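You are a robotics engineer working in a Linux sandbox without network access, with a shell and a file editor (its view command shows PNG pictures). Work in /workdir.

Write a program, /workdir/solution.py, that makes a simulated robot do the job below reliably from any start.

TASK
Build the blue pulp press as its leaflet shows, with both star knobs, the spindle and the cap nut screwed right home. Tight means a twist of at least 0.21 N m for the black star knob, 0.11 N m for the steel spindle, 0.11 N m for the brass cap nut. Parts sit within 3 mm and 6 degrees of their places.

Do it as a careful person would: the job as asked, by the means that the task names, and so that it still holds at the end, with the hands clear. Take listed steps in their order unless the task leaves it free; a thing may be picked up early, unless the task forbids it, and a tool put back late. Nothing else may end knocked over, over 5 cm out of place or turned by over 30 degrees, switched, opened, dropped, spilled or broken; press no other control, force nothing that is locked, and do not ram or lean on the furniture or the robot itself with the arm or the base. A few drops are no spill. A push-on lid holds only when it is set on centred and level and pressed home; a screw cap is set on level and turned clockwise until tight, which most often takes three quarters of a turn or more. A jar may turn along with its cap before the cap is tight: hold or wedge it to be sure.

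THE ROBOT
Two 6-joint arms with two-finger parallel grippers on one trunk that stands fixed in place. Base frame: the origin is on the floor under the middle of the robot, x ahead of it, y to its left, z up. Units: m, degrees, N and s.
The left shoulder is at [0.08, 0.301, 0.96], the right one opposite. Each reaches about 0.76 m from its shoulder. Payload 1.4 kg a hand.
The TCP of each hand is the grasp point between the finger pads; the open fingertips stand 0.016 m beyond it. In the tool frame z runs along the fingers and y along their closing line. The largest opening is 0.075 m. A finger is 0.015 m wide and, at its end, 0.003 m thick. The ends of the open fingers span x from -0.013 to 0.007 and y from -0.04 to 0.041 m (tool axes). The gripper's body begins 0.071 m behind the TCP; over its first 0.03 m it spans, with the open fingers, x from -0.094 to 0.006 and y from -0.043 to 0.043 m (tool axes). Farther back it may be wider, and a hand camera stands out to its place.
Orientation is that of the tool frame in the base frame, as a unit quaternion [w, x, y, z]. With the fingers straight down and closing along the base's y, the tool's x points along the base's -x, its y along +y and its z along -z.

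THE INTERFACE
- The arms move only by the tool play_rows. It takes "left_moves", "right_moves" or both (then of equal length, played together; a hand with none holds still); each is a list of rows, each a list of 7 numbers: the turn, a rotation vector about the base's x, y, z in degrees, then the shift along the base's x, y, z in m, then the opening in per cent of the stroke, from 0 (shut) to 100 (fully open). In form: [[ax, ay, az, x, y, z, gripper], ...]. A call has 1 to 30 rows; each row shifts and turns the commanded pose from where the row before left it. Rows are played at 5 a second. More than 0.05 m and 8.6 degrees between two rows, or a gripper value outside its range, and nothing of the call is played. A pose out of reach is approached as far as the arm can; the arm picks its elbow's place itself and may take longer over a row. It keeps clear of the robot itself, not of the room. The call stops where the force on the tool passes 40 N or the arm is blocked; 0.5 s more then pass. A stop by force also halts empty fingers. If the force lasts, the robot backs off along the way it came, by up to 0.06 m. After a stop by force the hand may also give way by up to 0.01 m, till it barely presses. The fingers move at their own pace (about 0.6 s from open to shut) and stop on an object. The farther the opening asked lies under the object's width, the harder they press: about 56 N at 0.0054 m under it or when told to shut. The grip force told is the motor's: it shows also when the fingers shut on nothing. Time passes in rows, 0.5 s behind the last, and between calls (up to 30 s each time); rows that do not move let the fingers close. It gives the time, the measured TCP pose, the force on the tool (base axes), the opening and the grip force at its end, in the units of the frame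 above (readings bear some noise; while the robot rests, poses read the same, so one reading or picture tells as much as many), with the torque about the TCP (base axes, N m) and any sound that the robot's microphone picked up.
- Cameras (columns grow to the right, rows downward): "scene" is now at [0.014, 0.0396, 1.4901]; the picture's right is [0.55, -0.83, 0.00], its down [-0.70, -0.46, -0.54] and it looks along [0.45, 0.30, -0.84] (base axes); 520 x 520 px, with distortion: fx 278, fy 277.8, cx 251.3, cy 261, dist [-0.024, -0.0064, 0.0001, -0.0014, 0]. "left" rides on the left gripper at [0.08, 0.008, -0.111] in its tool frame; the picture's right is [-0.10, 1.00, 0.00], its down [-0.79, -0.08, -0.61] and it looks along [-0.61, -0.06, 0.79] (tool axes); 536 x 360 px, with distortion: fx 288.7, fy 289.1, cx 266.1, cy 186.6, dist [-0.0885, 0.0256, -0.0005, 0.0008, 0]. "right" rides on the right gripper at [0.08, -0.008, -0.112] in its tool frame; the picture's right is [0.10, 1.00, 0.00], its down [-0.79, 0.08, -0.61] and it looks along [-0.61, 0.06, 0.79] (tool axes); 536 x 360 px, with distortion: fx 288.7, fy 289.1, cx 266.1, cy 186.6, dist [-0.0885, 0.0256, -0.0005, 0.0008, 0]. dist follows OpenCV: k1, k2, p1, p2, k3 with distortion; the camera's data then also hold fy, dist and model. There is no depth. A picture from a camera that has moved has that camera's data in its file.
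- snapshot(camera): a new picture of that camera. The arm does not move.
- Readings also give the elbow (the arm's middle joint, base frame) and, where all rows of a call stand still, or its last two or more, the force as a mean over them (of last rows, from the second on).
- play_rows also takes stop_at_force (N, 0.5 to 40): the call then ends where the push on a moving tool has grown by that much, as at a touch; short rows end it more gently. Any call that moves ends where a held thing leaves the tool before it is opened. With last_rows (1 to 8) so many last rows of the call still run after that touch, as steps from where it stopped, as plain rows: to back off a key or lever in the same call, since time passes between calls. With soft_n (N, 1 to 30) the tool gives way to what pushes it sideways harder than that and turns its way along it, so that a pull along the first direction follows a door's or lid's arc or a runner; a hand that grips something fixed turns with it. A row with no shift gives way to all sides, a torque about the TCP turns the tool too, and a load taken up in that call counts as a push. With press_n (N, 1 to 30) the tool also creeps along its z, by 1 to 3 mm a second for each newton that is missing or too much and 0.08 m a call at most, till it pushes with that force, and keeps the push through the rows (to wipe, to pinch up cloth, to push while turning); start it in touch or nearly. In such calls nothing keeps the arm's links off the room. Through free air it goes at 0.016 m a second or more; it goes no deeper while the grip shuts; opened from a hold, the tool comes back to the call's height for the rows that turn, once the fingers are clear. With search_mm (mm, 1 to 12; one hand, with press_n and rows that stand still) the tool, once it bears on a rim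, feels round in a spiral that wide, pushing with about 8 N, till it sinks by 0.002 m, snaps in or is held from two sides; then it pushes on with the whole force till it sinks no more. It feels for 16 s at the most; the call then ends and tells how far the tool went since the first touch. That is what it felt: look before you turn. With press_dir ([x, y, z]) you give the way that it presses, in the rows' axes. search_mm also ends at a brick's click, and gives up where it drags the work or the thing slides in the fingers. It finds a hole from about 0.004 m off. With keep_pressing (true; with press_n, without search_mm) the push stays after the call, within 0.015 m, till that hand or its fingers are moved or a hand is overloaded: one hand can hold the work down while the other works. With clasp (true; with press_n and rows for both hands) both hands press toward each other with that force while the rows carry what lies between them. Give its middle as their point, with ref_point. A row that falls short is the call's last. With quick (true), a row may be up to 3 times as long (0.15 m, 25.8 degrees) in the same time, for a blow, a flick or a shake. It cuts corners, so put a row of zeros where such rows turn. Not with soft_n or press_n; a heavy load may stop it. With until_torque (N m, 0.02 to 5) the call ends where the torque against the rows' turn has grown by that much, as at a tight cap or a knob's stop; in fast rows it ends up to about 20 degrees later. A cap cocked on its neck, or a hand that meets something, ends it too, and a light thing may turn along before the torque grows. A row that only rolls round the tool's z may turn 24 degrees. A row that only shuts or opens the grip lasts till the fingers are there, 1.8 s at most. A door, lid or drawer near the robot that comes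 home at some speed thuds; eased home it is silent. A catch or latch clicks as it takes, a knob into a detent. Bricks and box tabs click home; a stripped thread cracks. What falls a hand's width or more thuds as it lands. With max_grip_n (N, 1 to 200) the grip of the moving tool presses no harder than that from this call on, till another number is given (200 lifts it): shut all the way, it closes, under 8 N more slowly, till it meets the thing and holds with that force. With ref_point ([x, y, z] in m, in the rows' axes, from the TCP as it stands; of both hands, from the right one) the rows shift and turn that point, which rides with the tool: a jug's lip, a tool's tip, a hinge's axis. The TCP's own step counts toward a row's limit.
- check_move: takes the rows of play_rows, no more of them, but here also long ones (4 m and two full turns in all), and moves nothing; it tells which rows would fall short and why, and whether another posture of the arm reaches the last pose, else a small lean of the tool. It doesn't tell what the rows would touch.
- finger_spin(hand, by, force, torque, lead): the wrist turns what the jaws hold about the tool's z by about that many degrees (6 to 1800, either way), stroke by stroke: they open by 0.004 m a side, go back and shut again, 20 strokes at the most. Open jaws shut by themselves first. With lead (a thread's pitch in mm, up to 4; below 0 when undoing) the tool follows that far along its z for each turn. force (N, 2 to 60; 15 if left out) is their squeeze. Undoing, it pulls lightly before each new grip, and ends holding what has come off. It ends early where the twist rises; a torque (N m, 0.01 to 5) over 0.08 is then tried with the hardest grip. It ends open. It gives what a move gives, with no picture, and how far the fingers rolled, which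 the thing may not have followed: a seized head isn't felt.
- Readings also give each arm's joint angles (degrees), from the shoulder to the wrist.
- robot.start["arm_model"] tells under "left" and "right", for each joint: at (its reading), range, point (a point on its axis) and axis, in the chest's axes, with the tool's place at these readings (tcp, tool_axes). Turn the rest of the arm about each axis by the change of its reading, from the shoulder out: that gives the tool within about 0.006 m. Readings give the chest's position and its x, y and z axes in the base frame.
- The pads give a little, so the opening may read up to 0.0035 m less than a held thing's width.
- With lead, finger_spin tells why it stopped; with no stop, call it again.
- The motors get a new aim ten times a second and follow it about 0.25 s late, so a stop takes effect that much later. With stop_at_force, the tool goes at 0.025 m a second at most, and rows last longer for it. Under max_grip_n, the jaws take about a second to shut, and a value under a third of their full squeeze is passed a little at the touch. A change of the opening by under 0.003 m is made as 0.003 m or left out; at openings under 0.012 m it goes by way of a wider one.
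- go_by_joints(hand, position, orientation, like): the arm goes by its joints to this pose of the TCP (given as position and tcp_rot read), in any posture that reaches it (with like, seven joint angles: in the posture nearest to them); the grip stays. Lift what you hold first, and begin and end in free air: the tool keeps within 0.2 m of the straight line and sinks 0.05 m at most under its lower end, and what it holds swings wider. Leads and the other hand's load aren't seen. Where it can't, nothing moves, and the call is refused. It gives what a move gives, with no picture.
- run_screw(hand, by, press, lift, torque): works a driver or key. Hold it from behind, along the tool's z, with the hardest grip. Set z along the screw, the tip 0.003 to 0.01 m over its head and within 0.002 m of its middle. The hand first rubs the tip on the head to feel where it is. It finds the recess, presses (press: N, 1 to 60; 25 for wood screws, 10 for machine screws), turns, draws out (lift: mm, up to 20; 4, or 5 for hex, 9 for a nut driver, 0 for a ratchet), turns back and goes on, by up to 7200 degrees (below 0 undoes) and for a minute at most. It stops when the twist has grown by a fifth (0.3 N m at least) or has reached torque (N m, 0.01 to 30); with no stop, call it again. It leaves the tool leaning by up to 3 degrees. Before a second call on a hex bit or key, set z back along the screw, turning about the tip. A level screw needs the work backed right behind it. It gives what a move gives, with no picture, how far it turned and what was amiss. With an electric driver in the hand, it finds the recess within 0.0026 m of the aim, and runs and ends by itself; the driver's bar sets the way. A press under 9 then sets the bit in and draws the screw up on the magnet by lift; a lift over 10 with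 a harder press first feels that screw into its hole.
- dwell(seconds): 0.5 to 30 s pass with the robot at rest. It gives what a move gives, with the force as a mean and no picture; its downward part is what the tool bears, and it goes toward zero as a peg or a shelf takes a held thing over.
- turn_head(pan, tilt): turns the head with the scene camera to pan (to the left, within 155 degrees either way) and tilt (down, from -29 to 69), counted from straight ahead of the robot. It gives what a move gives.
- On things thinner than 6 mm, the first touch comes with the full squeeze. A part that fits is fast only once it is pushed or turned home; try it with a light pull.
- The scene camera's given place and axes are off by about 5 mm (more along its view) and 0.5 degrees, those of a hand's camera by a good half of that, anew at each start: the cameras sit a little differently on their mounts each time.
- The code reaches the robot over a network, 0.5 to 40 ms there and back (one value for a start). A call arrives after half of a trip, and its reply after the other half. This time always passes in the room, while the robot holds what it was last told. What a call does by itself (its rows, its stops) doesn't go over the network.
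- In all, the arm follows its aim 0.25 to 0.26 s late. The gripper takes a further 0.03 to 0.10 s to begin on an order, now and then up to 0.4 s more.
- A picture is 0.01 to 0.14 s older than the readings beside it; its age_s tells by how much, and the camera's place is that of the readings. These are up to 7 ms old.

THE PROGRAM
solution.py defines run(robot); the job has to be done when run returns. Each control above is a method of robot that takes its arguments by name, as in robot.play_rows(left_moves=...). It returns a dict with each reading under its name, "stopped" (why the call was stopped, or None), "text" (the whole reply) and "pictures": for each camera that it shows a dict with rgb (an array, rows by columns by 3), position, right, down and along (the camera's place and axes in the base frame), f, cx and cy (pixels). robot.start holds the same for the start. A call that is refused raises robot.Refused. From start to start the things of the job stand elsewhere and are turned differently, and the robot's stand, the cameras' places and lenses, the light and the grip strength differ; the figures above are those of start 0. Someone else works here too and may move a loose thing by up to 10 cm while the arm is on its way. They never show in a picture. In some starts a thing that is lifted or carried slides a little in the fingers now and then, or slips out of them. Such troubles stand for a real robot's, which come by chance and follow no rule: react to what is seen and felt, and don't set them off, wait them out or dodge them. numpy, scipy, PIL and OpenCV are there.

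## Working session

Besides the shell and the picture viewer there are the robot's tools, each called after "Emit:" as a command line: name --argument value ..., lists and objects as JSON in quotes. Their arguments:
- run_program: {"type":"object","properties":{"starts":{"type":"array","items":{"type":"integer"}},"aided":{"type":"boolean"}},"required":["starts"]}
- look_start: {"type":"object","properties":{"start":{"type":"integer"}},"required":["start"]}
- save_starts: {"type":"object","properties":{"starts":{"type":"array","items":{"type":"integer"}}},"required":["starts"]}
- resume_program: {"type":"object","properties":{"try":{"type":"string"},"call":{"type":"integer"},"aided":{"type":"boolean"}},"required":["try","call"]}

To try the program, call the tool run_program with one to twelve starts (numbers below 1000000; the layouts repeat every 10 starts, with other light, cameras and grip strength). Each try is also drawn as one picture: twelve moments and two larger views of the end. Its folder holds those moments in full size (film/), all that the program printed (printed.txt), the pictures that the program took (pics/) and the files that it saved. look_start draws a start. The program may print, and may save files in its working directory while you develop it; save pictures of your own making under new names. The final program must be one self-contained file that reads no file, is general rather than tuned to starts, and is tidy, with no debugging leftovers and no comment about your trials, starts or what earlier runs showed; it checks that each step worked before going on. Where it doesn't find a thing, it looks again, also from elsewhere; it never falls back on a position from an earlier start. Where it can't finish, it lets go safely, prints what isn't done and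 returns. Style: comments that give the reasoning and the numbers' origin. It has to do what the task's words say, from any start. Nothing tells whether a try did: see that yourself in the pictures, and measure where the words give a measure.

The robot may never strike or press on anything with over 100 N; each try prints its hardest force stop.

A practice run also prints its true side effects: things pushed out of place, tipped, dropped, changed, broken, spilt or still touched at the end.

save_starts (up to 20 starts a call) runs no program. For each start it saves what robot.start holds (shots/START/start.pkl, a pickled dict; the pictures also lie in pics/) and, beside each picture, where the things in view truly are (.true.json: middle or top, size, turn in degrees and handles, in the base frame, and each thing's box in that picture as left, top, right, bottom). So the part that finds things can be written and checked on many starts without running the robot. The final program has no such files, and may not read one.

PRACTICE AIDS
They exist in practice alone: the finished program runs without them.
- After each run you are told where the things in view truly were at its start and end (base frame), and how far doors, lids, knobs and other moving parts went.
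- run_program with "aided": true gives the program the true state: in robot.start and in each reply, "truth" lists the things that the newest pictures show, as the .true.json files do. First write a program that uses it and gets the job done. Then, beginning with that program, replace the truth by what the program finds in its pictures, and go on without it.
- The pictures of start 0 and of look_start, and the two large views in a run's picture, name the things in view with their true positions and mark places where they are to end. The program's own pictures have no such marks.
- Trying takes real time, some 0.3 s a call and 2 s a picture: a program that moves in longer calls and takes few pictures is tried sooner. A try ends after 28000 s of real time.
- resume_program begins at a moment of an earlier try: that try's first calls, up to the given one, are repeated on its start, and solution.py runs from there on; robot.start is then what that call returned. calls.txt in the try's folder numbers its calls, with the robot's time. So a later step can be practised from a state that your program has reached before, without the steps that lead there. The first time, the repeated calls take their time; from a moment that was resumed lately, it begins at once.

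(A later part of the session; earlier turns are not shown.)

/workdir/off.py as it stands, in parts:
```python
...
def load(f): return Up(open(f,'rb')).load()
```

View /tmp/a.png

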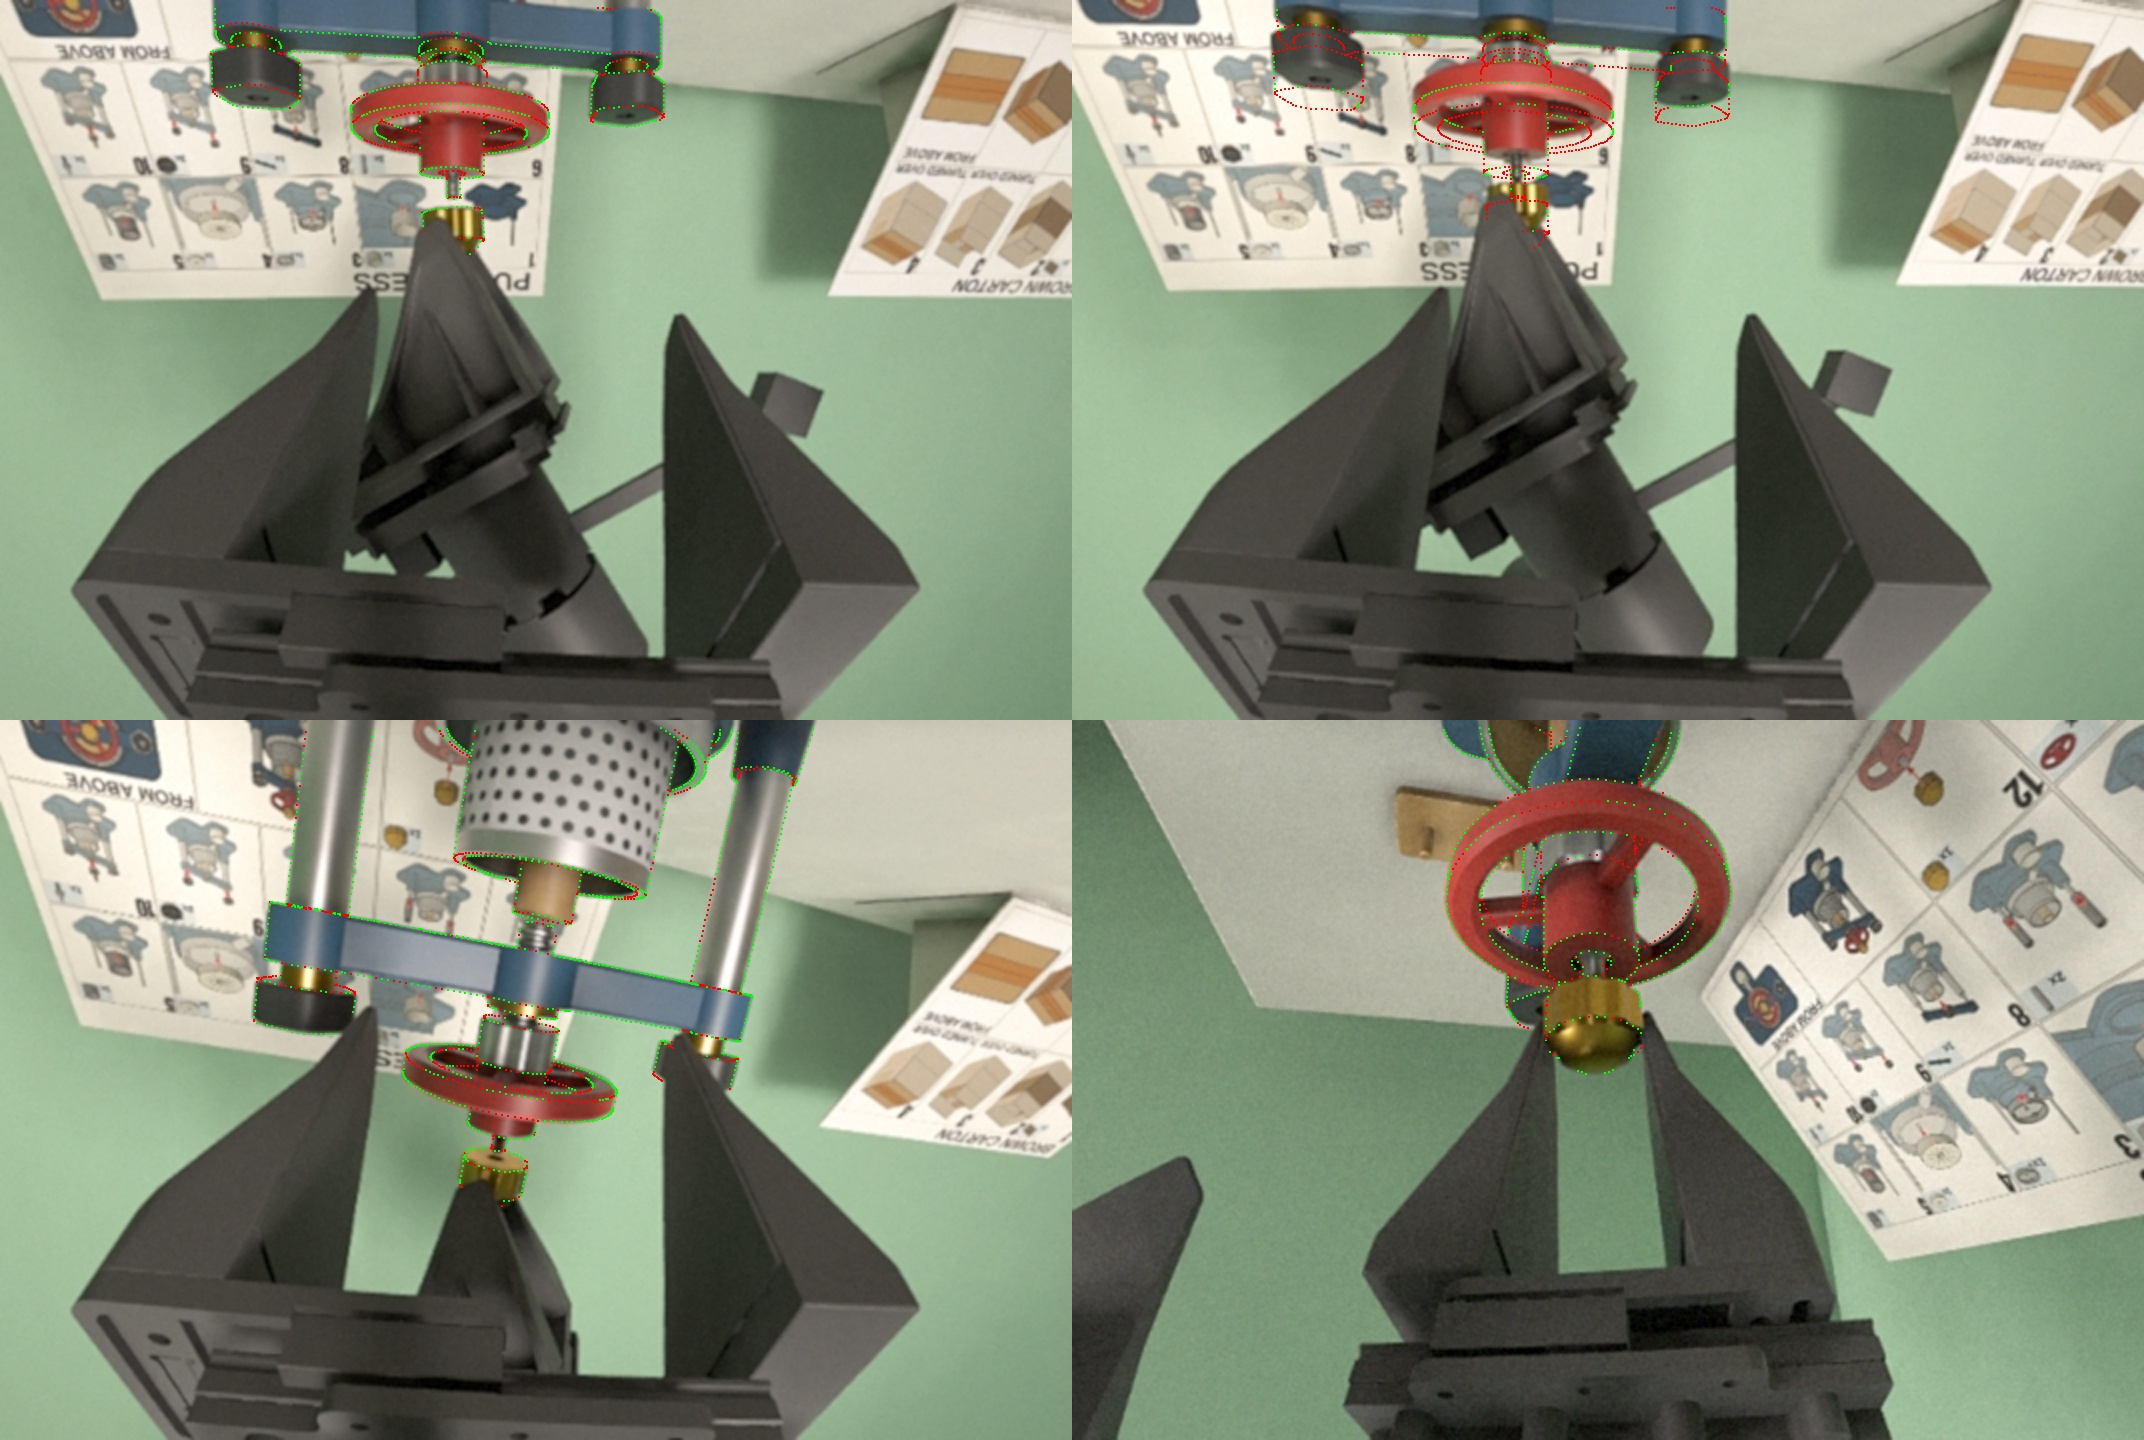

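```bash
cd /workdir && cat > x5.py <<'E'
from off import *
run,lo,hi=sys.argv[1],int(sys.argv[2]),int(sys.argv[3])
C=load(f'runs/{run}/calls.pkl')['calls']
for i in range(lo-1,hi):
    n,k,r=C[i]
    print(i+1,n,list(k)[:1],r.get('t'),r.get(sys.argv[4]+'_joint angles'),r.get(sys.argv[4]+'_position'))
E
python3 x5.py 029_start140 1274 1298 right; sed -n 1,190p src/60_room.py
```

```text
1274 snapshot ['camera'] None None None
1275 play_rows ['left_moves'] 2260.3 [66.8, 59.6, 0.0, 53.0, 2.5, 102.6, -2.3] [0.3672, 0.3212, 0.9145]
1276 play_rows ['left_moves'] 2262.2 [66.8, 59.7, 0.0, 53.0, 2.5, 102.6, -2.3] [0.3672, 0.3212, 0.9145]
1277 go_by_joints ['hand'] 2263.3 [66.6, 59.5, 0.0, 53.1, 2.5, 102.5, -2.4] [0.3695, 0.3199, 0.915]
1278 play_rows ['right_moves'] 2265.8 [68.4, 51.8, 0.0, 41.9, 25.7, 100.3, 9.2] [0.3257, 0.3077, 1.0129]
1279 snapshot ['camera'] None None None
1280 snapshot ['camera'] None None None
1281 play_rows ['left_moves'] 2268.9 [68.4, 51.7, 0.0, 41.8, 25.7, 100.3, 9.2] [0.3252, 0.308, 1.0142]
1282 play_rows ['left_moves'] 2270.0 [68.4, 51.7, 0.0, 41.8, 25.7, 100.3, 9.2] [0.325, 0.3081, 1.0146]
1283 play_rows ['left_moves'] 2271.1 [68.4, 51.7, 0.0, 41.7, 25.7, 100.3, 9.2] [0.3249, 0.3081, 1.0149]
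1284 play_rows ['left_moves'] 2272.3 [68.4, 51.7, 0.0, 41.7, 25.7, 100.3, 9.2] [0.3248, 0.3082, 1.0153]
1285 play_rows ['left_moves'] 2273.4 [68.5, 51.6, 0.0, 41.7, 25.7, 100.3, 9.2] [0.3248, 0.3083, 1.0157]
1286 play_rows ['left_moves'] 2274.5 [68.5, 51.6, 0.0, 41.6, 25.7, 100.3, 9.2] [0.3247, 0.3084, 1.0161]
1287 play_rows ['left_moves'] 2275.7 [68.5, 51.6, 0.0, 41.6, 25.7, 100.3, 9.2] [0.3245, 0.3083, 1.0165]
1288 play_rows ['left_moves'] 2276.8 [68.5, 51.6, 0.0, 41.6, 25.7, 100.3, 9.2] [0.3243, 0.3084, 1.0169]
1289 play_rows ['left_moves'] 2277.9 [68.5, 51.6, 0.0, 41.6, 25.7, 100.3, 9.2] [0.324, 0.3087, 1.0173]
1290 play_rows ['left_moves'] 2279.1 [68.5, 51.5, 0.0, 41.6, 25.7, 100.3, 9.2] [0.3239, 0.3087, 1.0177]
1291 play_rows ['left_moves'] 2280.2 [68.5, 51.5, 0.0, 41.5, 25.7, 100.3, 9.2] [0.324, 0.3088, 1.0182]
1292 play_rows ['left_moves'] 2281.4 [68.5, 51.5, 0.0, 41.5, 25.7, 100.3, 9.2] [0.3238, 0.3089, 1.0185]
1293 play_rows ['left_moves'] 2282.1 [68.5, 51.5, 0.0, 41.5, 25.7, 100.3, 9.2] [0.3237, 0.3088, 1.0186]
1294 snapshot ['camera'] None None None
1295 snapshot ['camera'] None None None
1296 play_rows ['left_moves'] 2285.1 [68.6, 51.4, 0.0, 41.4, 25.7, 100.3, 9.2] [0.3234, 0.3091, 1.0198]
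1297 play_rows ['left_moves'] 2286.2 [68.6, 51.4, 0.0, 41.4, 25.7, 100.3, 9.2] [0.3233, 0.3091, 1.0201]
1298 play_rows ['left_moves'] 2287.4 [68.6, 51.4, 0.0, 41.4, 25.7, 100.3, 9.2] [0.3232, 0.3091, 1.0203]


# ------------------------------------------------------------ finding a way through the room

LOWEST_FLOOR = -4 * MM      # the table's height is known better than any thing's place
ROOMY = 0.025       # clearance on the way: at speed the hand strays by a good centimetre
PARKED = np.array([0, -35, 100, 80, 90, 0.0])   # folded over the shoulder, out of all views


class Room:
    """What stands where, and how the arms get about between it."""

    def __init__(self, robot):
        self.robot = robot
        self.arms = [Arm(robot, name) for name in SIDES]
        self.head = Frame(camera_pose(robot.start["pictures"]["scene"]))
        self.things, self.clutter, self.fences = [], None, []
        self.missing = set()        # things that are not where they are thought to be
        self.bench = None           # points where there is sure to be table
        self.table = 0.74           # a usual table; the first pictures measure it
        self.floor = ROD_TOP * MM   # till it is surveyed, things this high may stand anywhere
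        self.dice = np.random.default_rng(0)

    def note(self, *what):
        pass

    def other(self, arm):
        return self.arms[arm is self.arms[0]]

    def look(self, arm=None):
        """A picture from an arm's hand, or else from the head."""
        name = arm.name if arm else "scene"
        picture = self.robot.snapshot(camera=name)["pictures"][name]
        return View(picture, Frame(arm.mount, arm.hand) if arm else self.head,
                    *self.in_the_way(arm))

    def in_the_way(self, looking):
        hands, balls = [TRUNK], [np.zeros((0, 4))]
        for arm in self.arms:
            hands.append(Thing("hand", hand_shape(arm.opening), np.eye(4), arm.hand))
            if arm is not looking:
                centres, radii = arm.balls(arm.q)
                balls.append(np.c_[centres, radii + 3 * MM])
        return hands, np.concatenate(balls)

    def clearance(self, *args, **options):
        return self.rooms(*args, **options).min((1, 2))

    def rooms(self, arm, Q, riders, ignore=(), alone=False):
        """At each of the joint angles Q, the room of each of the arm's balls, up to ROOMY:
        over the floor, and to all else."""
        centres, radii = arm.balls(Q, riders)
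        P, r = centres.reshape(-1, 3), np.tile(radii, len(Q))
        over_floor, room = np.minimum(
            P[:, 2] - self.table - r - [[self.floor], [LOWEST_FLOOR]], ROOMY)
        for thing in self.things + [TRUNK]:
            if thing is not arm.held and thing not in ignore:
                T, shape = thing.T, thing.shape
                near = norm(P - carried(T, shape.centre)) < shape.radius + r + room
                if near.any():
                    room[near] = np.minimum(
                        room[near], shape.distance(carried(inverse(T), P[near])) - r[near])
        for outward, bottles, wall in self.fences:
            out = P @ outward + r
            over = P[:, 2] - r - self.table - 0.1
            room = np.minimum(room, np.minimum(wall - out, np.maximum(bottles - out, over)))
        if self.clutter:
            low = P[:, 2] - r < self.clutter.maxes[2] + ROOMY
            room[low] = np.minimum(room[low], self.clutter.query(
                P[low], distance_upper_bound=0.08)[0] - r[low] - 5 * MM)
        if not alone:
            # 20 mm more for the other arm, or the robot would take avoiding action itself.
            other = self.other(arm)
            C, R = other.balls(other.q, finger_balls(other.opening)[::3])
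            near = (np.abs(P - P.clip(C.min(0), C.max(0))).max(1) < r + 0.09)
            room[near] = np.minimum(room[near], (cdist(P[near], C) - R).min(1) - r[near] - 0.02)
        return np.stack([over_floor, room], 1).reshape(len(Q), len(radii), 2)

    def route(self, arm, goal, roomy):
        """Corners of a clear path to the joint angles `goal`, or None. Detours are drawn at
        random, upwards and towards the shoulder only: no picture vouches for the far side."""
        riders, ends = arm.riders(), np.array([arm.q, goal])
        tips = arm.pose(ends)[:, :3, 3]
        # Near an end in a tight spot, the room has only to grow with the distance. But nothing
        # may come closer than 3 mm that is not so close already.
        tight = self.rooms(arm, ends, riders)
        tight = np.minimum(tight, np.maximum(tight.min(1, keepdims=True), 6 * MM)) - 3 * MM

        def clear(Q):
            growth = 12 * roomy * np.maximum(cdist(arm.pose(Q)[:, :3, 3], tips) - 0.03, 0)
            need = np.minimum((tight + growth[..., None, None]).min(1), roomy - MM)
            return (self.rooms(arm, Q, riders) >= need).all((1, 2))

        def passable(a, b):
            n = 3 + int(np.abs(b - a) @ [0.5, 0.5, 0.4, 0.25, 0.2, 0.15] / 0.7)
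            Q = np.linspace(a, b, n)
            return clear(Q[2::5]).all() and clear(Q).all()

        def shortest(Q):
            Q = np.r_[ends, Q]
            length, checked = cdist(*[Q * [1, 1, 0.8, 0.5, 0.4, 0.3]] * 2) + 3, set()
            while (before := dijkstra(length, indices=0, return_predecessors=True)[1])[1] >= 0:
                nodes = [1]
                while nodes[0] != 0:
                    nodes.insert(0, before[nodes[0]])
                for a, b in zip(nodes, nodes[1:]):
                    if (a, b) not in checked and not passable(Q[a], Q[b]):
                        length[a, b] = length[b, a] = np.inf
                        break
                    checked.add((a, b))
                else:
                    return list(Q[nodes[1:]])
            return None

        if tight[1].min() < -5 * MM:
            return None
        if passable(*ends):
            return [goal]
        n = 400
        shares = self.dice.uniform(-0.6, 1.6, (n, 1)).clip(0, 1)
        T = arm.pose(ends[0] + shares * (ends[1] - ends[0]))
        swing = turn("z", bearing(T[:, :3, 3] - shoulder(arm.side)))[:, :3, :3]
        step = self.dice.uniform([-1, -0.4, -0.1], [0.1, 0.4, 1], (n, 3))
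        step *= self.dice.uniform(0.03, 0.3, (n, 1))
        T[:, :3, 3] += (swing @ step[..., None])[..., 0]
        over_ends = shift(z=np.array([0.03, 0.06, 0.1, 0.14, 0.18]))[:, None] @ arm.pose(ends)
        Q = arm.joints(np.r_[over_ends.reshape(-1, 4, 4), T])
        Q = Q[arm.leeway(Q) > 4]
        Q = Q[clear(Q)]
        if arm.held and len(Q):
            # A part may slip at any time, so detours over the table come first.
            spots = carried(arm.pose(Q) @ arm.held.local, arm.held.shape.centre)[:, :2]
            Q = Q[np.argsort(cdist(spots, self.bench[:, :2]).min(1) > 0.015, kind="stable")]
        folded = [PARKED + [q[0], 0, 0, 0, 0, 0] for q in ends]
        return shortest(Q[:24]) or shortest(np.r_[Q[:60], folded])

    def travel(self, arm, goal, insist=True):
        """Goes to the joint angles `goal`, the slower the less room there is. Tells whether
        there was a way."""
        arm.stand = arm.usual_stand
        arm.renew()
        corners = arm.leeway(goal) > 0 and self.route(arm, goal, ROOMY)
        if not corners and insist and self.park(self.other(arm)):
            corners = self.route(arm, goal, ROOMY)
        if not corners and (insist or goal is PARKED):
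            corners = arm.leeway(goal) > -2 and self.route(arm, goal, ROOMY / 2)
        if not corners and insist:
            raise Mishap(f"no clear way for the {arm.name} arm")
        if corners and arm.asked and not arm.held:
            arm.rebase()
        for corner in corners or ():
            Q = np.linspace(arm.q, corner, 13)[1:]
            pace = np.clip(self.clearance(arm, Q, arm.riders()) / ROOMY,
                           0.3, 0.7 if arm.held else 1)
            last = corner is corners[-1] and goal is not PARKED
            arm.move(Q, pace, free=last, rest=3 * last)
        return bool(corners)

    def park(self, arm):
        """Folds an arm away; tells whether it moved."""
        return np.abs(arm.q - PARKED).max() > 5 and self.travel(arm, PARKED, insist=False)

    def draw_back(self, rise=0.04):
        """Lifts any hand that is close to something."""
        for arm in self.arms:
            if self.clearance(arm, arm.q[None], arm.riders())[0] < ROOMY - MM:
                arm.rise(rise)

    def vantages(self, arm, target, near, far, n=12000):
        """Random clear joint angles from which the hand's camera faces a point, with the
        cameras' poses. The point lies above the fingertips in the picture, or between them."""
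        draw = lambda low, high: self.dice.uniform(low, high, n)
        heading = bearing(target - shoulder(arm.side)) + draw(-80, 80)
        T = (turn("z", heading) @ turn("y", -draw(-20, 65)) @ turn("x", draw(-15, 15)) @ DOWN)
        up = draw(-0.1, 0.45)
        ray = unit(np.c_[draw(-1, 1) * np.where(up > 0.25, 0.35, 0.08), -up, np.ones(n)])
        T[:, :3, 3] = target - (T @ arm.mount @ shift(*(ray.T * draw(near, far))))[:, :3, 3]
        Q = arm.joints(T)
        Q = Q[(arm.leeway(Q) > 6) & (Q[:, 1] > PARKED[1] - 10)][:1000]
        Q = Q[self.clearance(arm, Q, arm.riders()) >= ROOMY - MM][:400]
        return Q, arm.pose(Q) @ arm.mount

    def share_in_view(self, arm, cameras, P):
        """For each pose of a hand's camera, the share of the points that it would show past
        its own fingers. The picture spans 40 degrees to each side and 30 upwards."""
        C = carried(inverse(cameras), P).reshape(-1, 3)
        shown = (np.abs(C[:, :2]) < C[:, 2:] * [0.85, 0.58]).all(1)
        shown[shown] = ~hand_shape(arm.opening).hides(carried(arm.mount, C[shown]),
                                                      arm.mount[:3, 3])
        return shown.reshape(len(cameras), len(P)).mean(1)
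```

```bash
cd /workdir && awk '/plan nut/{f=1} f' runs/029_start146/dev.txt | cut -c1-120 | sed -n 100,175p; echo; for s in 140 142 143 144 145 147 148 149; do echo == $s; grep -E "stroke True|strokes|Halted|!" runs/029_start$s/dev.txt | cut -c1-80 | awk '{printf "%s | ", ($2=="strokes"? "\n"$3 : $4" "$5" "$6" "$8)}'; echo; done
```

```text
[1367] step 114.44 113.97 0.44
[1367] stroke True True 113.97 0.44 0.0241 0.0005
[1372] eye #156 0.57 0.98
   true [([0.51, 0.13, 0.958], -175.0, 0)]
[1372] high [  -0.    -0.  -151.9    0.    -0.     0.2]
[1374] step 4.00 3.77 0.32
[1375] step 7.33 6.90 0.24
[1376] step 11.33 11.12 0.17
[1377] step 15.33 15.18 0.15
[1378] step 19.33 19.22 0.14
[1379] step 23.33 22.62 0.29
[1380] step 27.33 26.05 0.50
[1380] stroke True True 26.05 0.50 0.0241 0.0002
[1385] eye #157 0.61 0.98
   true [([0.51, 0.13, 0.958], -175.0, 0)]
[1385] high [  -0.    -0.  -177.9   -0.    -0.     0.3]
[1387] step 4.00 3.91 0.36
[1388] step 6.44 5.92 0.32
[1389] step 9.78 9.41 0.25
[1390] step 13.78 13.39 0.21
[1391] step 17.78 17.82 0.10
[1392] step 21.78 21.12 0.19
[1393] step 25.78 24.93 0.44
[1393] stroke True True 24.93 0.44 0.0239 0.0003
[1398] eye #158 0.64 0.98
   true [([0.51, 0.13, 0.958], -175.0, 0)]
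[1398] high [  0.    0.  157.2  -0.   -0.    0.3]
[1400] step 4.00 3.58 0.35
[1401] step 6.67 5.98 0.29
[1402] step 10.67 10.30 0.24
[1403] step 14.67 14.24 0.15
[1404] step 18.67 18.68 0.15
[1405] step 22.67 22.07 0.30
[1406] step 26.44 25.19 0.47
[1406] stroke True True 25.19 0.47 0.0241 0.0003
[1411] eye #159 0.57 1.00
   true [([0.51, 0.13, 0.958], -175.0, 0)]
[1411] high [  0.    0.  132.   -0.   -0.    0.3]
[1413] step 4.00 3.80 0.33
[1414] step 7.11 6.92 0.27
[1415] step 11.11 10.67 0.23
[1416] step 15.11 15.21 0.0600
[1417] step 19.11 19.25 0.14
[1418] step 23.11 22.43 0.31
[1419] step 26.67 25.64 0.45
[1419] stroke True True 25.64 0.45 0.0241 0.0003
[1424] eye #160 0.68 0.98
   true [([0.51, 0.13, 0.958], -175.0, 0)]
[1424] high [  0.    0.  106.3   0.   -0.    0.3]
[1426] step 4.00 3.84 0.37
[1427] step 6.22 5.93 0.29
[1428] step 10.22 10.03 0.25
[1429] step 14.22 14.02 0.15
[1430] step 18.22 18.36 0.0900
[1431] step 22.22 21.81 0.28
[1432] step 26.22 25.29 0.44
[1432] stroke True True 25.29 0.44 0.0241 0.0003
[1437] eye #161 0.62 0.98
   true [([0.51, 0.13, 0.958], -175.0, 0)]
[1437] high [ 0.   0.  81.  -0.  -0.   0.3]
[1439] step 4.00 3.61 0.37
[1440] step 6.22 5.78 0.29
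[1441] step 10.22 10.08 0.23
[1442] step 14.22 13.86 0.16
[1443] step 18.22 18.35 0.14
[1444] step 22.22 21.91 0.30
[1445] step 26.00 25.28 0.50
[1445] stroke True True 25.28 0.50 0.0241 0.0003
[1450] eye #162 0.60 0.98
   true [([0.51, 0.13, 0.958], -175.0, 0)]
[1450] high [ 0.   0.  55.8  0.  -0.   0.2]
[1452] step 4.00 3.59 0.32
[1453] step 7.33 6.81 0.29
[1454] step 11.33 10.87 0.24
[1455] step 15.33 15.17 0.12
[1456] step 19.33 19.22 0.16

== 140
in row 8 hand): | 
knob | False 135.92 0.10 0.0005 | False 135.61 0.10 0.0000 | False 136.17 0.0900 0.0000 | False 134.40 0.30 -0.0009 | False 12.76 0.62 -0.0009 | True 11.88 0.67 -0.0009 | 
knob | False 135.93 0.10 0.0004 | False 135.77 0.0800 -0.0003 | True 79.98 0.65 -0.0003 | True 13.13 0.68 -0.0010 | 
spindle | False 142.62 0.0800 0.0005 | True 34.41 0.49 0.0000 | True 1.19 0.72 -0.0004 | 
nut | True 14.69 0.52 0.0017 | 
== 142

knob | False 127.69 0.0900 0.0004 | True 113.08 0.72 0.0001 | True 26.36 0.63 -0.0000 | True 26.68 0.68 -0.0003 | True 27.67 0.78 -0.0002 | True 22.20 0.64 -0.0001 | True 9.02 0.65 0.0001 | 
knob | False 127.49 0.37 0.0004 | True 13.06 0.68 0.0000 | 
spindle | False 118.83 0.0600 0.0004 | True 54.63 0.48 0.0000 | True 9.23 0.48 -0.0003 | 
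nut | False 119.03 0.0700 0.0004 | True 44.01 0.54 0.0000 | True 13.06 0.45 0.0002 | 
== 143

knob | False 127.97 0.0800 0.0004 | False 90.25 0.62 0.0000 | True 6.62 0.70 -0.0003 | 
knob | False 128.15 0.0700 0.0004 | True 59.90 0.64 0.0000 | True 15.77 0.64 -0.0001 | 
spindle | False 135.02 0.0600 0.0001 | False 134.62 0.12 0.0000 | True 23.90 0.82 0.0000 | True 3.15 0.43 0.0006 | 
nut | False 135.63 0.0700 0.0012 | False 134.21 0.0800 0.0008 | True 91.19 0.45 0.0004 | True 24.31 0.52 0.0000 | True 23.44 0.50 -0.0002 | True 23.39 0.46 -0.0004 | True 23.03 0.48 -0.0006 | True 22.37 0.45 -0.0006 | True 22.23 0.44 -0.0008 | True 23.04 0.46 -0.0022 | True 22.67 0.48 -0.0024 | True 21.61 0.46 -0.0022 | True 22.07 0.44 -0.0022 | True 23.09 0.44 -0.0022 | True 21.55 0.45 -0.0022 | True 23.75 0.50 -0.0023 | True 22.81 0.45 -0.0021 | True 22.02 0.45 -0.0022 | True 21.03 0.46 -0.0022 | True 21.50 0.47 -0.0022 | True 22.95 0.49 -0.0022 | True 22.40 0.51 -0.0022 | True 22.00 0.47 -0.0022 | True 22.36 0.46 -0.0022 | True 22.62 0.52 -0.0022 | True 22.77 0.46 -0.0021 | True 23.01 0.50 -0.0023 | True 21.53 0.46 -0.0023 | True 21.74 0.45 -0.0020 | True 23.48 0.52 -0.0022 | True 22.10 0.48 -0.0021 | True 23.23 0.54 -0.0021 | True 23.69 0.49 -0.0021 | True 21.11 0.43 -0.0022 | True 22.44 0.44 -0.0021 | True 22.22 0.49 -0.0022 | True 23.24 0.51 -0.0023 | True 22.91 0.51 -0.0022 | True 23.75 0.52 -0.0023 | True 23.64 0.51 -0.0022 | True 22.84 0.50 -0.0023 | True 22.40 0.51 -0.0022 | True 21.95 0.43 -0.0023 | True 22.67 0.47 -0.0022 | True 22.34 0.47 -0.0022 | True 21.87 0.50 -0.0022 | True 23.09 0.45 -0.0021 | True 3.44 0.43 -0.0023 | 
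== 144

knob | False 111.51 0.11 0.0004 | False 88.38 0.62 0.0000 | True 24.51 0.68 0.0000 | False 2.30 0.62 0.0000 | True 5.52 0.70 0.0000 | 
knob | False 111.57 0.0900 0.0005 | True 88.64 0.65 0.0001 | False 1.59 0.62 -0.0002 | True 4.67 0.82 -0.0002 | 
spindle | False 127.00 0.0700 0.0004 | True 114.01 0.46 -0.0001 | True 3.01 0.55 -0.0005 | in row 7 hand): | 
nut | True 24.33 0.48 0.0004 | True 23.53 0.44 0.0009 | True 23.79 0.47 0.0009 | True 24.47 0.50 0.0008 | True 24.15 0.47 0.0009 | True 24.69 0.49 0.0009 | True 22.40 0.45 0.0008 | True 23.02 0.43 0.0010 | True 24.06 0.47 0.0009 | True 23.73 0.48 0.0009 | True 24.11 0.48 0.0010 | True 22.91 0.46 0.0009 | True 23.64 0.46 -0.0003 | True 24.69 0.48 -0.0003 | True 23.73 0.46 -0.0003 | True 23.89 0.51 -0.0003 | True 3.18 0.43 -0.0003 | 
== 145

knob | False 127.25 0.42 0.0004 | False 16.10 0.62 0.0001 | True 6.34 0.72 0.0000 | 
knob | False 134.94 0.10 0.0004 | False 134.67 0.10 -0.0002 | True 127.74 0.66 -0.0002 | True 4.13 0.67 -0.0010 | 
spindle | [] None [([-0.02, 0.04], | [] None [([-0.04, 0.01], | True 6.17 0.69 -0.0000 | 
nut | [] None [([-0.01, 0.04], | [] None [([-0.03, 0.02], | [] None [([0.0, 0.01], | True 27.29 0.52 0.0022 | True 3.14 0.47 0.0022 | 
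== 147

knob | False 111.64 0.12 0.0004 | False 111.37 0.0700 0.0000 | True 75.49 0.63 0.0000 | True 8.99 0.65 -0.0003 | 
knob | True 103.52 0.66 0.0004 | True 7.96 0.64 -0.0000 | 
spindle | True 21.67 0.49 0.0004 | True 3.23 0.43 0.0003 | 
nut | True 11.80 0.44 0.0004 | 
== 148

knob | True 77.81 0.67 0.0004 | True 16.15 0.74 0.0003 | in row 8 hand): | 
knob | False 127.59 0.0500 0.0004 | True 92.61 0.63 -0.0000 | True 2.38 0.71 -0.0002 | 
spindle | False 134.37 0.0400 0.0004 | True 38.79 0.47 0.0000 | True 3.01 0.58 0.0006 | 
nut | in row 23 hand): | False 115.38 0.10 0.0051 | False 118.46 0.11 0.0048 | False 119.19 0.10 0.0044 | True 7.50 0.49 0.0012 | 
== 149

knob | False 135.65 0.10 0.0005 | False 135.67 0.0900 0.0000 | False 134.75 0.25 -0.0009 | True 21.14 0.64 -0.0009 | True 0.60 0.63 -0.0011 | 
knob | False 128.07 0.13 0.0004 | False 127.12 0.22 0.0000 | True 34.89 0.65 0.0000 | True 7.52 0.67 -0.0009 | in row 13 hand): | 
spindle | True 12.54 0.54 0.0009 | 
nut | 
nut | True 6.68 0.47 0.0005 | 
```

```bash
cd /workdir && awk '/plan nut/{f=1} f' runs/029_start141/dev.txt | grep -E "spot|again|eye|mishap|plan|true" | cut -c1-170 | head -70; sed -n 1,238p src/45_search.py | sed -n 1,150p
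```

```text
[1217] plan nut 0.88 1 25 52.50 172.50 True
[1223] eye #140 0.73 1.00
[1225] eye #141 0.69 1.00
[1237] mishap the right arm stopped in row 5 (right hand): the held thing left the tool; the commanded pose is now the measured one
[1246] spot nut 0 0.40 0 0.20 0 0.34 90 0.32 90 0.41 90 0.17 90 0.27
[1246] again #143 False
[1246] spot nut 0 0.40 0 0.20 0 0.34 90 0.32 90 0.41 90 0.17 90 0.27
[1246] again #144 False
[1249] spot nut 0 0.40 0 0.29 0 0.39 0 0.25 90 0.42 90 0.29 90 0.33 90 0.15
[1249] again #145 False
[1249] spot nut 0 0.40 0 0.29 0 0.39 0 0.25 90 0.42 90 0.29 90 0.33 90 0.15
[1249] again #146 False
[1277] spot nut 0 0.42 0 0.27 0 0.35 0 0.31 90 0.22 90 0.42 90 0.15 90 0.25
[1277] again #147 False
[1277] spot nut 0 0.42 0 0.27 0 0.35 0 0.31 90 0.22 90 0.42 90 0.15 90 0.25
[1277] again #148 False
[1300] spot nut 0 0.52 0 0.29 0 0.30 0 0.22 90 0.28 90 0.37 90 0.43 90 0.18
[1300] again #149 True
[1300] plan nut 0.43 1 45 180.00 202.50 True
[1304] eye #150 0.33 1.00
[1306] eye #151 0.34 1.00
[1624] mishap the nut won't go in
[1629] plan nut 0.69 1 45 180.00 15.00 False
[1638] plan nut 0.83 1 25 180.00 172.50 True
[1641] eye #189 0.47 1.00
[1643] eye #190 0.43 1.00
[1812] mishap the nut won't go in
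[1817] plan nut 0.55 1 25 180.00 0.0000 False
[1826] plan nut 0.68 1 50 240.00 202.50 True
[1829] eye #224 0.29 1.00
[1829] mishap the nut is not where it was
[1836] spot nut 0 0.59 0 0.30 0 0.29 0 0.32 90 0.39 90 0.41 90 0.25 90 0.23
[1836] again #225 True
[1836] plan nut 0.62 1 40 0.0000 202.50 True
[1839] eye #226 0.36 1.00
[1841] eye #227 0.42 1.00
[1913] mishap the press is not where it was
[1918] plan nut 0.79 1 40 0.0000 0.0000 False
[1936] spot base 0 0.39 0 0.12 0 0.0591 0 0.0331
[1936] again #237 False
[1936] spot base 0 0.39 0 0.12 0 0.0591 0 0.0773
[1936] again #238 False
[1939] spot base 0 0.46 0 0.12 0 0.0629 0 0.0720
[1939] again #239 True
[1939] plan nut 0.61 1 25 0.0000 180.00 True
[1942] eye #240 0.39 1.00
[1944] eye #241 0.41 1.00
[2309] mishap the nut won't go in
[2314] plan nut 0.80 1 25 0.0000 0.0000 False
[2324] plan nut 0.83 1 45 0.0000 142.50 True
[2326] eye #271 0.53 1.00
[2328] eye #272 0.61 1.00
[2499] mishap the nut is not seen in its place
[2515] spot nut 0 0.0000
[2515] again #288 False
[2515] spot nut 0 0.50 0 0.0320 0 0.43 0 0.10 90 0.20 90 0.61 90 0.55 90 0.49
[2515] again #289 True
[2522] eye #290 0.47 1.00
[2529] eye #291 0.61 1.00
[2548] spot nut 0 0.49 0 0.37 0 0.21 0 0.0503 90 0.16 90 0.36 90 0.0560 90 0.56
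[2548] again #292 True
[2554] eye #293 0.62 1.00
[2561] eye #294 0.75 1.00
[2584] spot nut 0 0.51 0 0.41 0 0.29 0 0.28 90 0.50 90 0.34 90 0.37 90 0.21
[2584] again #295 True
[2584] plan nut 0.59 1 50 0.0000 135.00 True
[2591] eye #296 0.34 1.00
[2593] eye #297 0.32 1.00
[2597] mishap the fingers missed the nut
[2609] spot nut 0 0.41 0 0.33 0 0.36 0 0.25 90 0.38 90 0.33 90 0.22 90 0.38


# ------------------------------------------------------------ finding things on the table

# Ranges of brightness, warmth (log red over blue) and greenness, with the table as white.
MATERIALS = {
    "blue": ((0.15, 0.6), (-1.1, -0.4), (-0.05, 0.22)),
    "wood": ((0.4, 1.05), (0.35, 0.95), (-0.02, 0.14)),
    "brass": ((0.3, 1.3), (0.45, 2.5), (0.14, 0.8)),
    "red": ((0.15, 0.55), (0.6, 1.7), (-0.8, -0.22)),
    "black": ((-1, 0.35), (-0.25, 0.25), (-0.12, 0.18)),
    "steel": ((0.2, 2), (-0.25, 0.25), (-0.06, 0.22)),
    "white": ((0.55, 1.5), (-0.12, 0.12), (-0.06, 0.06)),
}
MADE_OF = dict(base="blue", yoke="blue", holder="wood", ram="wood", nut="brass", wheel="red",
               knob="black", cup="white", disc="white", dish="steel", basket="steel",
               pillar="steel", spindle="steel")


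def tints(view, centre):
    """A picture's brightness, warmth and greenness against the table round `centre`."""
    x, y = grid(*[np.linspace(-0.3, 0.3, 40)] * 2)
    P = centre + np.c_[x, y, 0 * x]
    smooth = cv2.GaussianBlur(view.rgb.astype(np.float32), (0, 0), 0.8)
    uv = view.project(P[view.shows(P, [])])
    seen = sampled(smooth, uv[None])[0] if len(uv) > 50 else smooth.reshape(-1, 3)
    seen = seen[np.argsort(seen.sum(1))]
    rgb = smooth / np.median(seen[int(0.55 * len(seen)):int(0.9 * len(seen))], 0)
    r, g, b = np.log(rgb + 0.02).transpose(2, 0, 1)
    return np.dstack([rgb.mean(2), r - b, g - (r + b) / 2])


def likeness(tint, material):
    """1 inside a material's ranges, fading to 0 just outside."""
    low, high = np.array(MATERIALS[material], np.float32).T
    return np.clip(1 - (np.maximum(low - tint, tint - high) / [0.08, 0.1, 0.04]).max(-1), 0, 1)


def innards(shape):
    """Points well inside a shape: from any side they show its colour."""
    low, high = shape.skin.min(0), shape.skin.max(0)
    P = np.random.default_rng(0).uniform(low, high, (4000, 3))
    depth = -shape.distance(P)
    return P[depth > min(0.5 * depth.max(), 3 * MM)][:40]


def unblocked(view, known, table):
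    """Where a picture shows neither the robot itself nor things that are known."""
    u, v = grid(*[np.arange(1.5, n, 4) for n in view.size])
    lens = np.c_[np.diag(view.focal), view.middle]
    xy = cv2.undistortPoints(np.c_[u, v][:, None], np.r_[lens, [[0, 0, 1]]], view.lens)[:, 0]
    rays = unit(np.c_[xy, np.ones(len(xy))]) @ view.camera.T[:3, :3].T
    far = (view.eye[2] - table) / np.maximum(-rays[:, 2:], 0.2)
    clear = in_sight(view.eye + rays * far, view.eye, view.hands + list(known), view.balls)
    clear = np.float32(clear.reshape(len(set(u)), -1).T)
    return cv2.resize(cv2.erode(clear, np.ones((3, 3)), borderValue=0), tuple(view.size))


class Chart:
    """Pictures laid on level planes over the table and averaged. An edge or a colour stays
    sharp only on the plane at its own height, so a shape can be slid over all of them."""

    CELL = 2 * MM

    def __init__(self, views, origin, size, known=()):
        self.views, self.origin = views, origin
        self.cells = (np.array(size) / (4 * self.CELL)).astype(int) * 4
        self.tints = [tints(v, origin[:3, 3]) for v in views]
        self.open = [unblocked(v, known, origin[2, 3]) for v in views]
        self.layers = {}

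    def place(self, i, j, z=0.0):
        """The pose of cell (i, j), which counts along the origin's x and y."""
        middle = (self.cells - 1) / 2
        return self.origin @ shift((i - middle[0]) * self.CELL, (j - middle[1]) * self.CELL, z)

    def laid(self, z):
        """For each picture, its pixels on the plane at height z and how much they count."""
        i, j = np.meshgrid(*[np.arange(1.5, n, 4) for n in self.cells], indexing="ij")
        P = self.place(i, j, z)[..., :3, 3]
        for view, clear in zip(self.views, self.open):
            uv = view.project(P).astype(np.float32)
            sight = view.eye - P
            detail = view.focal[0] * MM * np.sqrt(np.abs(sight[..., 2]) / norm(sight) ** 3)
            weight = cv2.erode(np.float32(sampled(clear, uv) * np.minimum(detail, 0.8)),
                               np.ones((3, 3)))
            yield [cv2.resize(a, tuple(self.cells[::-1])) for a in (uv, weight)]

    def layer(self, z, cue):
        """The mean over the pictures of a cue on the plane at z mm."""
        if (z, cue) not in self.layers:
            total, weights = 0, 0.05
            for view, tint, (uv, weight) in zip(self.views, self.tints, self.laid(z * MM)):
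                if cue == "edges":
                    # Complex numbers, their angle twice that of the edge's normal.
                    gy, gx = slopes(sampled(view.rgb, uv))
                    xx, yy, xy = (cv2.GaussianBlur((a * b).sum(2), (0, 0), 0.7)
                                  for a, b in ((gx, gx), (gy, gy), (gx, gy)))
                    value = (xx - yy + 2j * xy) / (xx + yy + (2 * FAINT_EDGE) ** 2)
                elif cue == "glints":
                    # Bare steel is full of small lights and darks; shadows are smooth.
                    busy = np.minimum(np.hypot(*map(norm, view.slope)) / CLEAR_EDGE, 1)
                    bare = cv2.erode(np.float32(likeness(tint, "steel")), np.ones((3, 3)))
                    value = sampled(cv2.GaussianBlur(busy * bare, (0, 0), 1), uv)
                elif cue == "vivid":
                    value = np.float32(norm(sampled(tint, uv)[..., 1:] - [0, 0.05]) > 0.4)
                else:
                    value = likeness(sampled(tint, uv), cue)
                total, weights = total + value * weight, weights + weight
            self.layers[z, cue] = (np.complex64 if cue == "edges" else np.float32)(total / weights)
        return self.layers[z, cue]

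    def slide(self, cue, P, factors=1):
        """For each cell, the mean of a cue at points P from it, each times its factor."""
        total, step = np.zeros(self.cells, np.complex64), 4 if cue == "edges" else 8
        for p, factor in zip(P, np.complex64(factors * np.ones(len(P)))):
            layer = self.layer(step * int(round(p[2] / MM / step)), cue)
            d = np.rint(p[:2] / self.CELL).astype(int).clip(-self.cells, self.cells)
            here, there = (tuple(map(slice, np.maximum(e, 0), self.cells + np.minimum(e, 0)))
                           for e in (-d, d))
            total[here] += layer[there] * factor
        return total.real / len(P)

    def candidates(self, name, rest, yaws, count):
        """The likeliest poses of a part that rests as in `rest`, turned by one of the yaws."""
        shape = SHAPES[name]
        above = carried(inverse(rest), carried(rest, shape.centre) + [0, 0, 1])
        P, tangent = shape.edges(above)
        keep = ~shape.hides(P, above) & (np.abs(tangent @ rest[2, :3]) < 0.4)
        every = 1 + keep.sum() // 100
        P, tangent, inner = P[keep][::every], tangent[keep][::every], innards(shape)
        a = np.linspace(0, 2 * np.pi, 30, endpoint=False)
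        round_it = shape.centre + np.c_[0 * a, 30 * np.sin(a), 58 * np.cos(a)] * MM
        merit = []
        for T in turn("z", np.array(yaws, float)) @ rest:
            if name == "spindle":
                # It mirrors the table and is too small to show an outline from afar.
                merit.append(self.slide("glints", carried(T, inner))
                             - self.slide("glints", carried(T, round_it)))
            else:
                factors = -np.exp(-2j * np.radians(bearing(tangent @ T[:3, :3].T)))
                hue = self.slide(MADE_OF[name], carried(T, inner[:12]))
                merit.append(self.slide("edges", carried(T, P), factors) * np.minimum(hue / 0.6, 1))
        best, yaw, found = np.max(merit, 0), np.array(yaws)[np.argmax(merit, 0)], []
        while len(found) < count and best.max() > 0.03:
            i, j = np.unravel_index(best.argmax(), best.shape)
            found.append(self.place(i, j) @ turn("z", yaw[i, j]) @ rest)
            cv2.circle(best, (int(j), int(i)), int(0.6 * shape.radius / self.CELL), 0, -1)
        return found
```

```bash
cd /workdir && sed -n 150,238p src/45_search.py; sed -n 60,100p src/10_shapes.py; sed -n 125,150p src/10_shapes.py; python3 x1.py 029_start141 1300 1304 nut;  python3 x1.py 029_start141 2326 2328 nut; python3 x1.py 029_start141 2520 2522 nut; cat w1.py
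```

```text
    def colour_match(self, P, material, things):
        """How well points have a material's colour, in each picture that shows them."""
        matches = [[0]]
        for view, tint in zip(self.views, self.tints):
            uv = view.project(P[view.shows(P, things)])
            if len(uv):
                matches.append(likeness(sampled(tint, uv[None])[0], material))
        return np.concatenate(matches)

    def colour_share(self, thing, things):
        P = carried(thing.T, innards(thing.shape))
        return self.colour_match(P, MADE_OF[thing.name], things).mean()

    def orient_knob(self, knob, things):
        """A fallen knob has much the same outline either way round, but its hub is of brass."""
        star, hub = Shape(knob.shape.solids[0][0]), Tube.ring(6.5 * MM, 2.5 * MM)[0]
        flipped = knob.T @ at(z=28) @ turn("y", 180)
        flipped[2, 3] += self.origin[2, 3] - carried(flipped, knob.shape.skin)[:, 2].min()
        knob.T = max(knob.T, flipped, key=lambda T: np.sum(
            self.colour_match(carried(T, hub), "brass", things + [Thing("star", star, T)]) - 0.3))


# The spindle mirrors the table, so that its outline alone is too faint to go by. These weights
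# were fitted to pictures of it and of its look-alikes. Each row is for 100 samples of a region;
# the columns are for being in sight at all, vivid colour, fine detail, a tint unlike that of
# the surroundings, and slopes along and across the axis (for edges: their normal).
SPINDLE_WEIGHTS = np.float32([[-3.3, 0.0, 2.5, 3.1, 4.1, 0.0],      # thread
                              [-0.1, -1.8, 0.2, 2.8, 0.0, -1.3],    # collar
                              [-1.0, -1.5, 1.0, 3.3, 0.0, 2.2],     # shaft and tip
                              [-0.6, 1.5, 0.0, -0.4, -2.7, -0.4],   # the 6 mm round it
                              [-2.0, 1.1, 4.4, -2.4, 10.9, -1.6]])  # edges


def steel_cues(view, things, table):
    """Two images: the first four cues of SPINDLE_WEIGHTS, and the products of the slopes.
    Other colourless things and the leaflet are blanked out."""
    blur = lambda image, width: cv2.GaussianBlur(np.float32(image), (0, 0), width)
    tint, level = tints(view, table), np.log(view.rgb.mean(2) + 20)
    grey = np.float32(likeness(tint, "steel"))
    bare = cv2.erode(grey, np.ones((3, 3)))
    detail = blur(np.square(blur(level, 0.8) - blur(level, 2)), 1)
    green = np.uint8(np.clip(128 + 400 * tint[..., 2], 0, 255))
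    unlike = np.minimum(np.abs(np.float32(green) - cv2.medianBlur(green, 41)) / 24, 1)
    plain = [t for t in things if MADE_OF.get(t.name, "white") in ("white", "black", "steel")]
    clear, (gx, gy) = unblocked(view, plain, table[2]), view.slope
    return (np.dstack([clear, clear * (1 - grey), clear * bare * detail / (detail + 0.03 ** 2),
                       clear * bare * unlike]),
            np.dstack([clear * bare * blur((a * b).sum(2), 0.7)
                       for a, b in ((gx, gx), (gy, gy), (gx, gy))]))


def spindle_regions(T, eye):
    """Points 1.5 mm apart on a plane through the spindle that faces the eye, and which of
    its regions is seen at each."""
    middle, eye = SHAPES["spindle"].centre, carried(inverse(T), eye)
    aside = unit(np.cross([0, 0, 1], middle - eye))
    a, b = np.mgrid[-35:36, -14:15] * 1.5 * MM
    P = middle + np.outer(a, np.cross(unit(middle - eye), aside)) + np.outer(b, aside)
    rays, region = 0.12 * unit(P - eye), np.full(len(P), -1)
    upwards = list(zip(SHAPES["spindle"].solids, (0, 0, 1, 2, 2)))
    for (solid, _), number in upwards[::1 if eye[2] > middle[2] else -1]:       # the nearest last
        region[solid.blocks(P - rays / 2, rays, 0)] = number
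    apart = cv2.distanceTransform(np.uint8(region < 0).reshape(a.shape), cv2.DIST_L2, 3).ravel()
    region[(apart > 0) & (apart < 4.5)] = 3
    return carried(T, P[region >= 0]), region[region >= 0]


def spindle_merits(view, cues, things, poses, moves):
    """A table of the evidence for the spindle at each pose, shifted by each of the moves.
    One close picture gives 6 to 18 where it is, and seldom over 4 by chance."""
    merits = np.zeros((len(poses), len(moves)))
    for merit, T in zip(merits, poses):
        spindle = Thing("spindle", SHAPES["spindle"], T)
        P, region = spindle_regions(T, view.eye)
        shown, middle = view.shows(P, things), carried(T, spindle.shape.centre)
        if shown.any() and view.inside(view.project(middle)):
            _, edges, normals, _ = view.edges(spindle, things + [spindle])
            axis = unit(view.project(middle + MM * T[:3, 2]) - view.project(middle))
            x, y = np.float32(np.r_[np.tile(axis, (shown.sum(), 1)), normals]).T
            uv = (np.r_[view.project(P[shown]), edges]
                  + (view.project(middle + moves) - view.project(middle))[:, None])
            xx, yy, xy = sampled(cues[1], uv).transpose(2, 0, 1)
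            along = np.maximum(xx * x * x + yy * y * y + 2 * xy * x * y, 0)
            slope = np.dstack([along, np.maximum(xx + yy - along, 0)])
            seen = np.dstack([sampled(cues[0], uv), slope / (slope + 0.06 ** 2)])
            weights = SPINDLE_WEIGHTS[np.r_[region[shown], np.full(len(edges), 4)]]
            merit += seen.reshape(len(moves), -1) @ weights.ravel() / 100
    return merits
    """Points of the frame T, in the frame that T is given in."""
    moved = np.asarray(points) @ np.swapaxes(T[..., :3, :3], -1, -2)
    return moved + (T[..., :3, 3] if np.ndim(points) == 1 else T[..., None, :3, 3])


def nudged(T, twist):
    """T turned about its own origin (twist[:3]) and shifted (twist[3:]), in outer axes."""
    R = Rotation.from_rotvec(twist[..., :3], degrees=True).as_matrix()
    return pose(R @ T[..., :3, :3], T[..., :3, 3] + twist[..., 3:])


def gap(A, B):
    """The twist that takes pose A to pose B."""
    R = B[..., :3, :3] @ np.swapaxes(A[..., :3, :3], -1, -2)
    return np.concatenate([Rotation.from_matrix(R).as_rotvec(degrees=True),
                           B[..., :3, 3] - A[..., :3, 3]], -1)


def norm(v):
    return np.sqrt(np.sum(np.square(v), -1))


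def unit(v):
    return v / (norm(v)[..., None] + 1e-12)


def bearing(v):
    return np.degrees(np.arctan2(v[..., 1], v[..., 0]))


def wrapped(angle, period=360):
    return (angle + period / 2) % period - period / 2


def lean(T):
    """Angle between a pose's z and the vertical."""
    return np.degrees(np.arccos(np.clip(T[..., 2, 2], -1, 1)))


def grid(*axes):
    return [a.ravel() for a in np.meshgrid(*axes, indexing="ij")]
# --------------------------------------------------------------------------- solids
# One description of each thing serves for its edges in a picture, for what it hides
# and for the room that the arms have to leave it.

EDGE_STEP = 2 * MM      # about 3 px in a hand's close view: samples are near independent


def steps(length, least=2):
    """Evenly spread fractions along an edge."""
    n = max(least, int(length / EDGE_STEP))
    return (np.arange(n)[:, None] + 0.5) / n


class Tube:
    """A cylinder or cone about z. `seen` lists the edges worth matching: the rims at its
    bottom and top, the bore's rims over and under, and the sides."""

    def __init__(self, z0, z1, r, bore=0, top=None, at=np.eye(4), seen="btous"):
        self.z0, self.z1, self.r0, self.bore = z0 * MM, z1 * MM, r * MM, bore * MM
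        self.r1 = self.r0 if top is None else top * MM
        self.at, self.seen = at, seen

    def radius(self, z):
        return self.r0 + (self.r1 - self.r0) * (z - self.z0) / (self.z1 - self.z0)

    @staticmethod
1300 snapshot None None [('cap nut', [0.53, -0.308, 0.752], 130)]
1301 go_by_joints [0.2266, 0.3037, 1.12] [0.5757, -0.2958, 0.9331] [('cap nut', [0.53, -0.308, 0.752], 130)]
1302 play_rows [0.2266, 0.3035, 1.1199] [0.5504, -0.2899, 0.9724] [('cap nut', [0.53, -0.308, 0.752], 130)]
1303 play_rows [0.2265, 0.3036, 1.1197] [0.5301, -0.3181, 0.8091] [('cap nut', [0.53, -0.308, 0.752], 130)]
1304 snapshot None None [('cap nut', [0.53, -0.308, 0.752], 130)]
2326 snapshot None None [('cap nut', [0.337, -0.006, 0.75], 180)]
2327 play_rows [0.2278, 0.3026, 1.1207] [0.3335, 0.0003, 0.8013] [('cap nut', [0.337, -0.006, 0.75], 180)]
2328 snapshot None None [('cap nut', [0.337, -0.006, 0.75], 180)]
2520 play_rows [0.2283, 0.3027, 1.1203] [0.2269, -0.2993, 1.154] [('cap nut', [0.674, 0.022, 0.753], 90)]
2521 play_rows [0.676, -0.0016, 0.8079] [0.2268, -0.2991, 1.1547] [('cap nut', [0.674, 0.022, 0.753], 90)]
2522 snapshot None None [('cap nut', [0.674, 0.022, 0.753], 90)]
from off import *
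ims=[]
for n in map(int,sys.argv[2:]):
    d=load(glob.glob('runs/%s/my/%03d.pkl'%(sys.argv[1],n))[0]);t=d['subjects'][-1]
    for v in d['views']:
        c=carried(t.T,t.shape.centre);h=0.03*v.focal[0]/norm(c-v.eye)
        for S in ([],[t]): ims.append(cv2.resize(overlay(v,S,d['things'],6,0.6,(c,h)),(300,300)))
while len(ims)%6:ims.append(ims[0]*0)
cv2.imwrite('/tmp/a.png',np.vstack([np.hstack(ims[i:i+6]) for i in range(0,len(ims),6)])[:,:,::-1])
```

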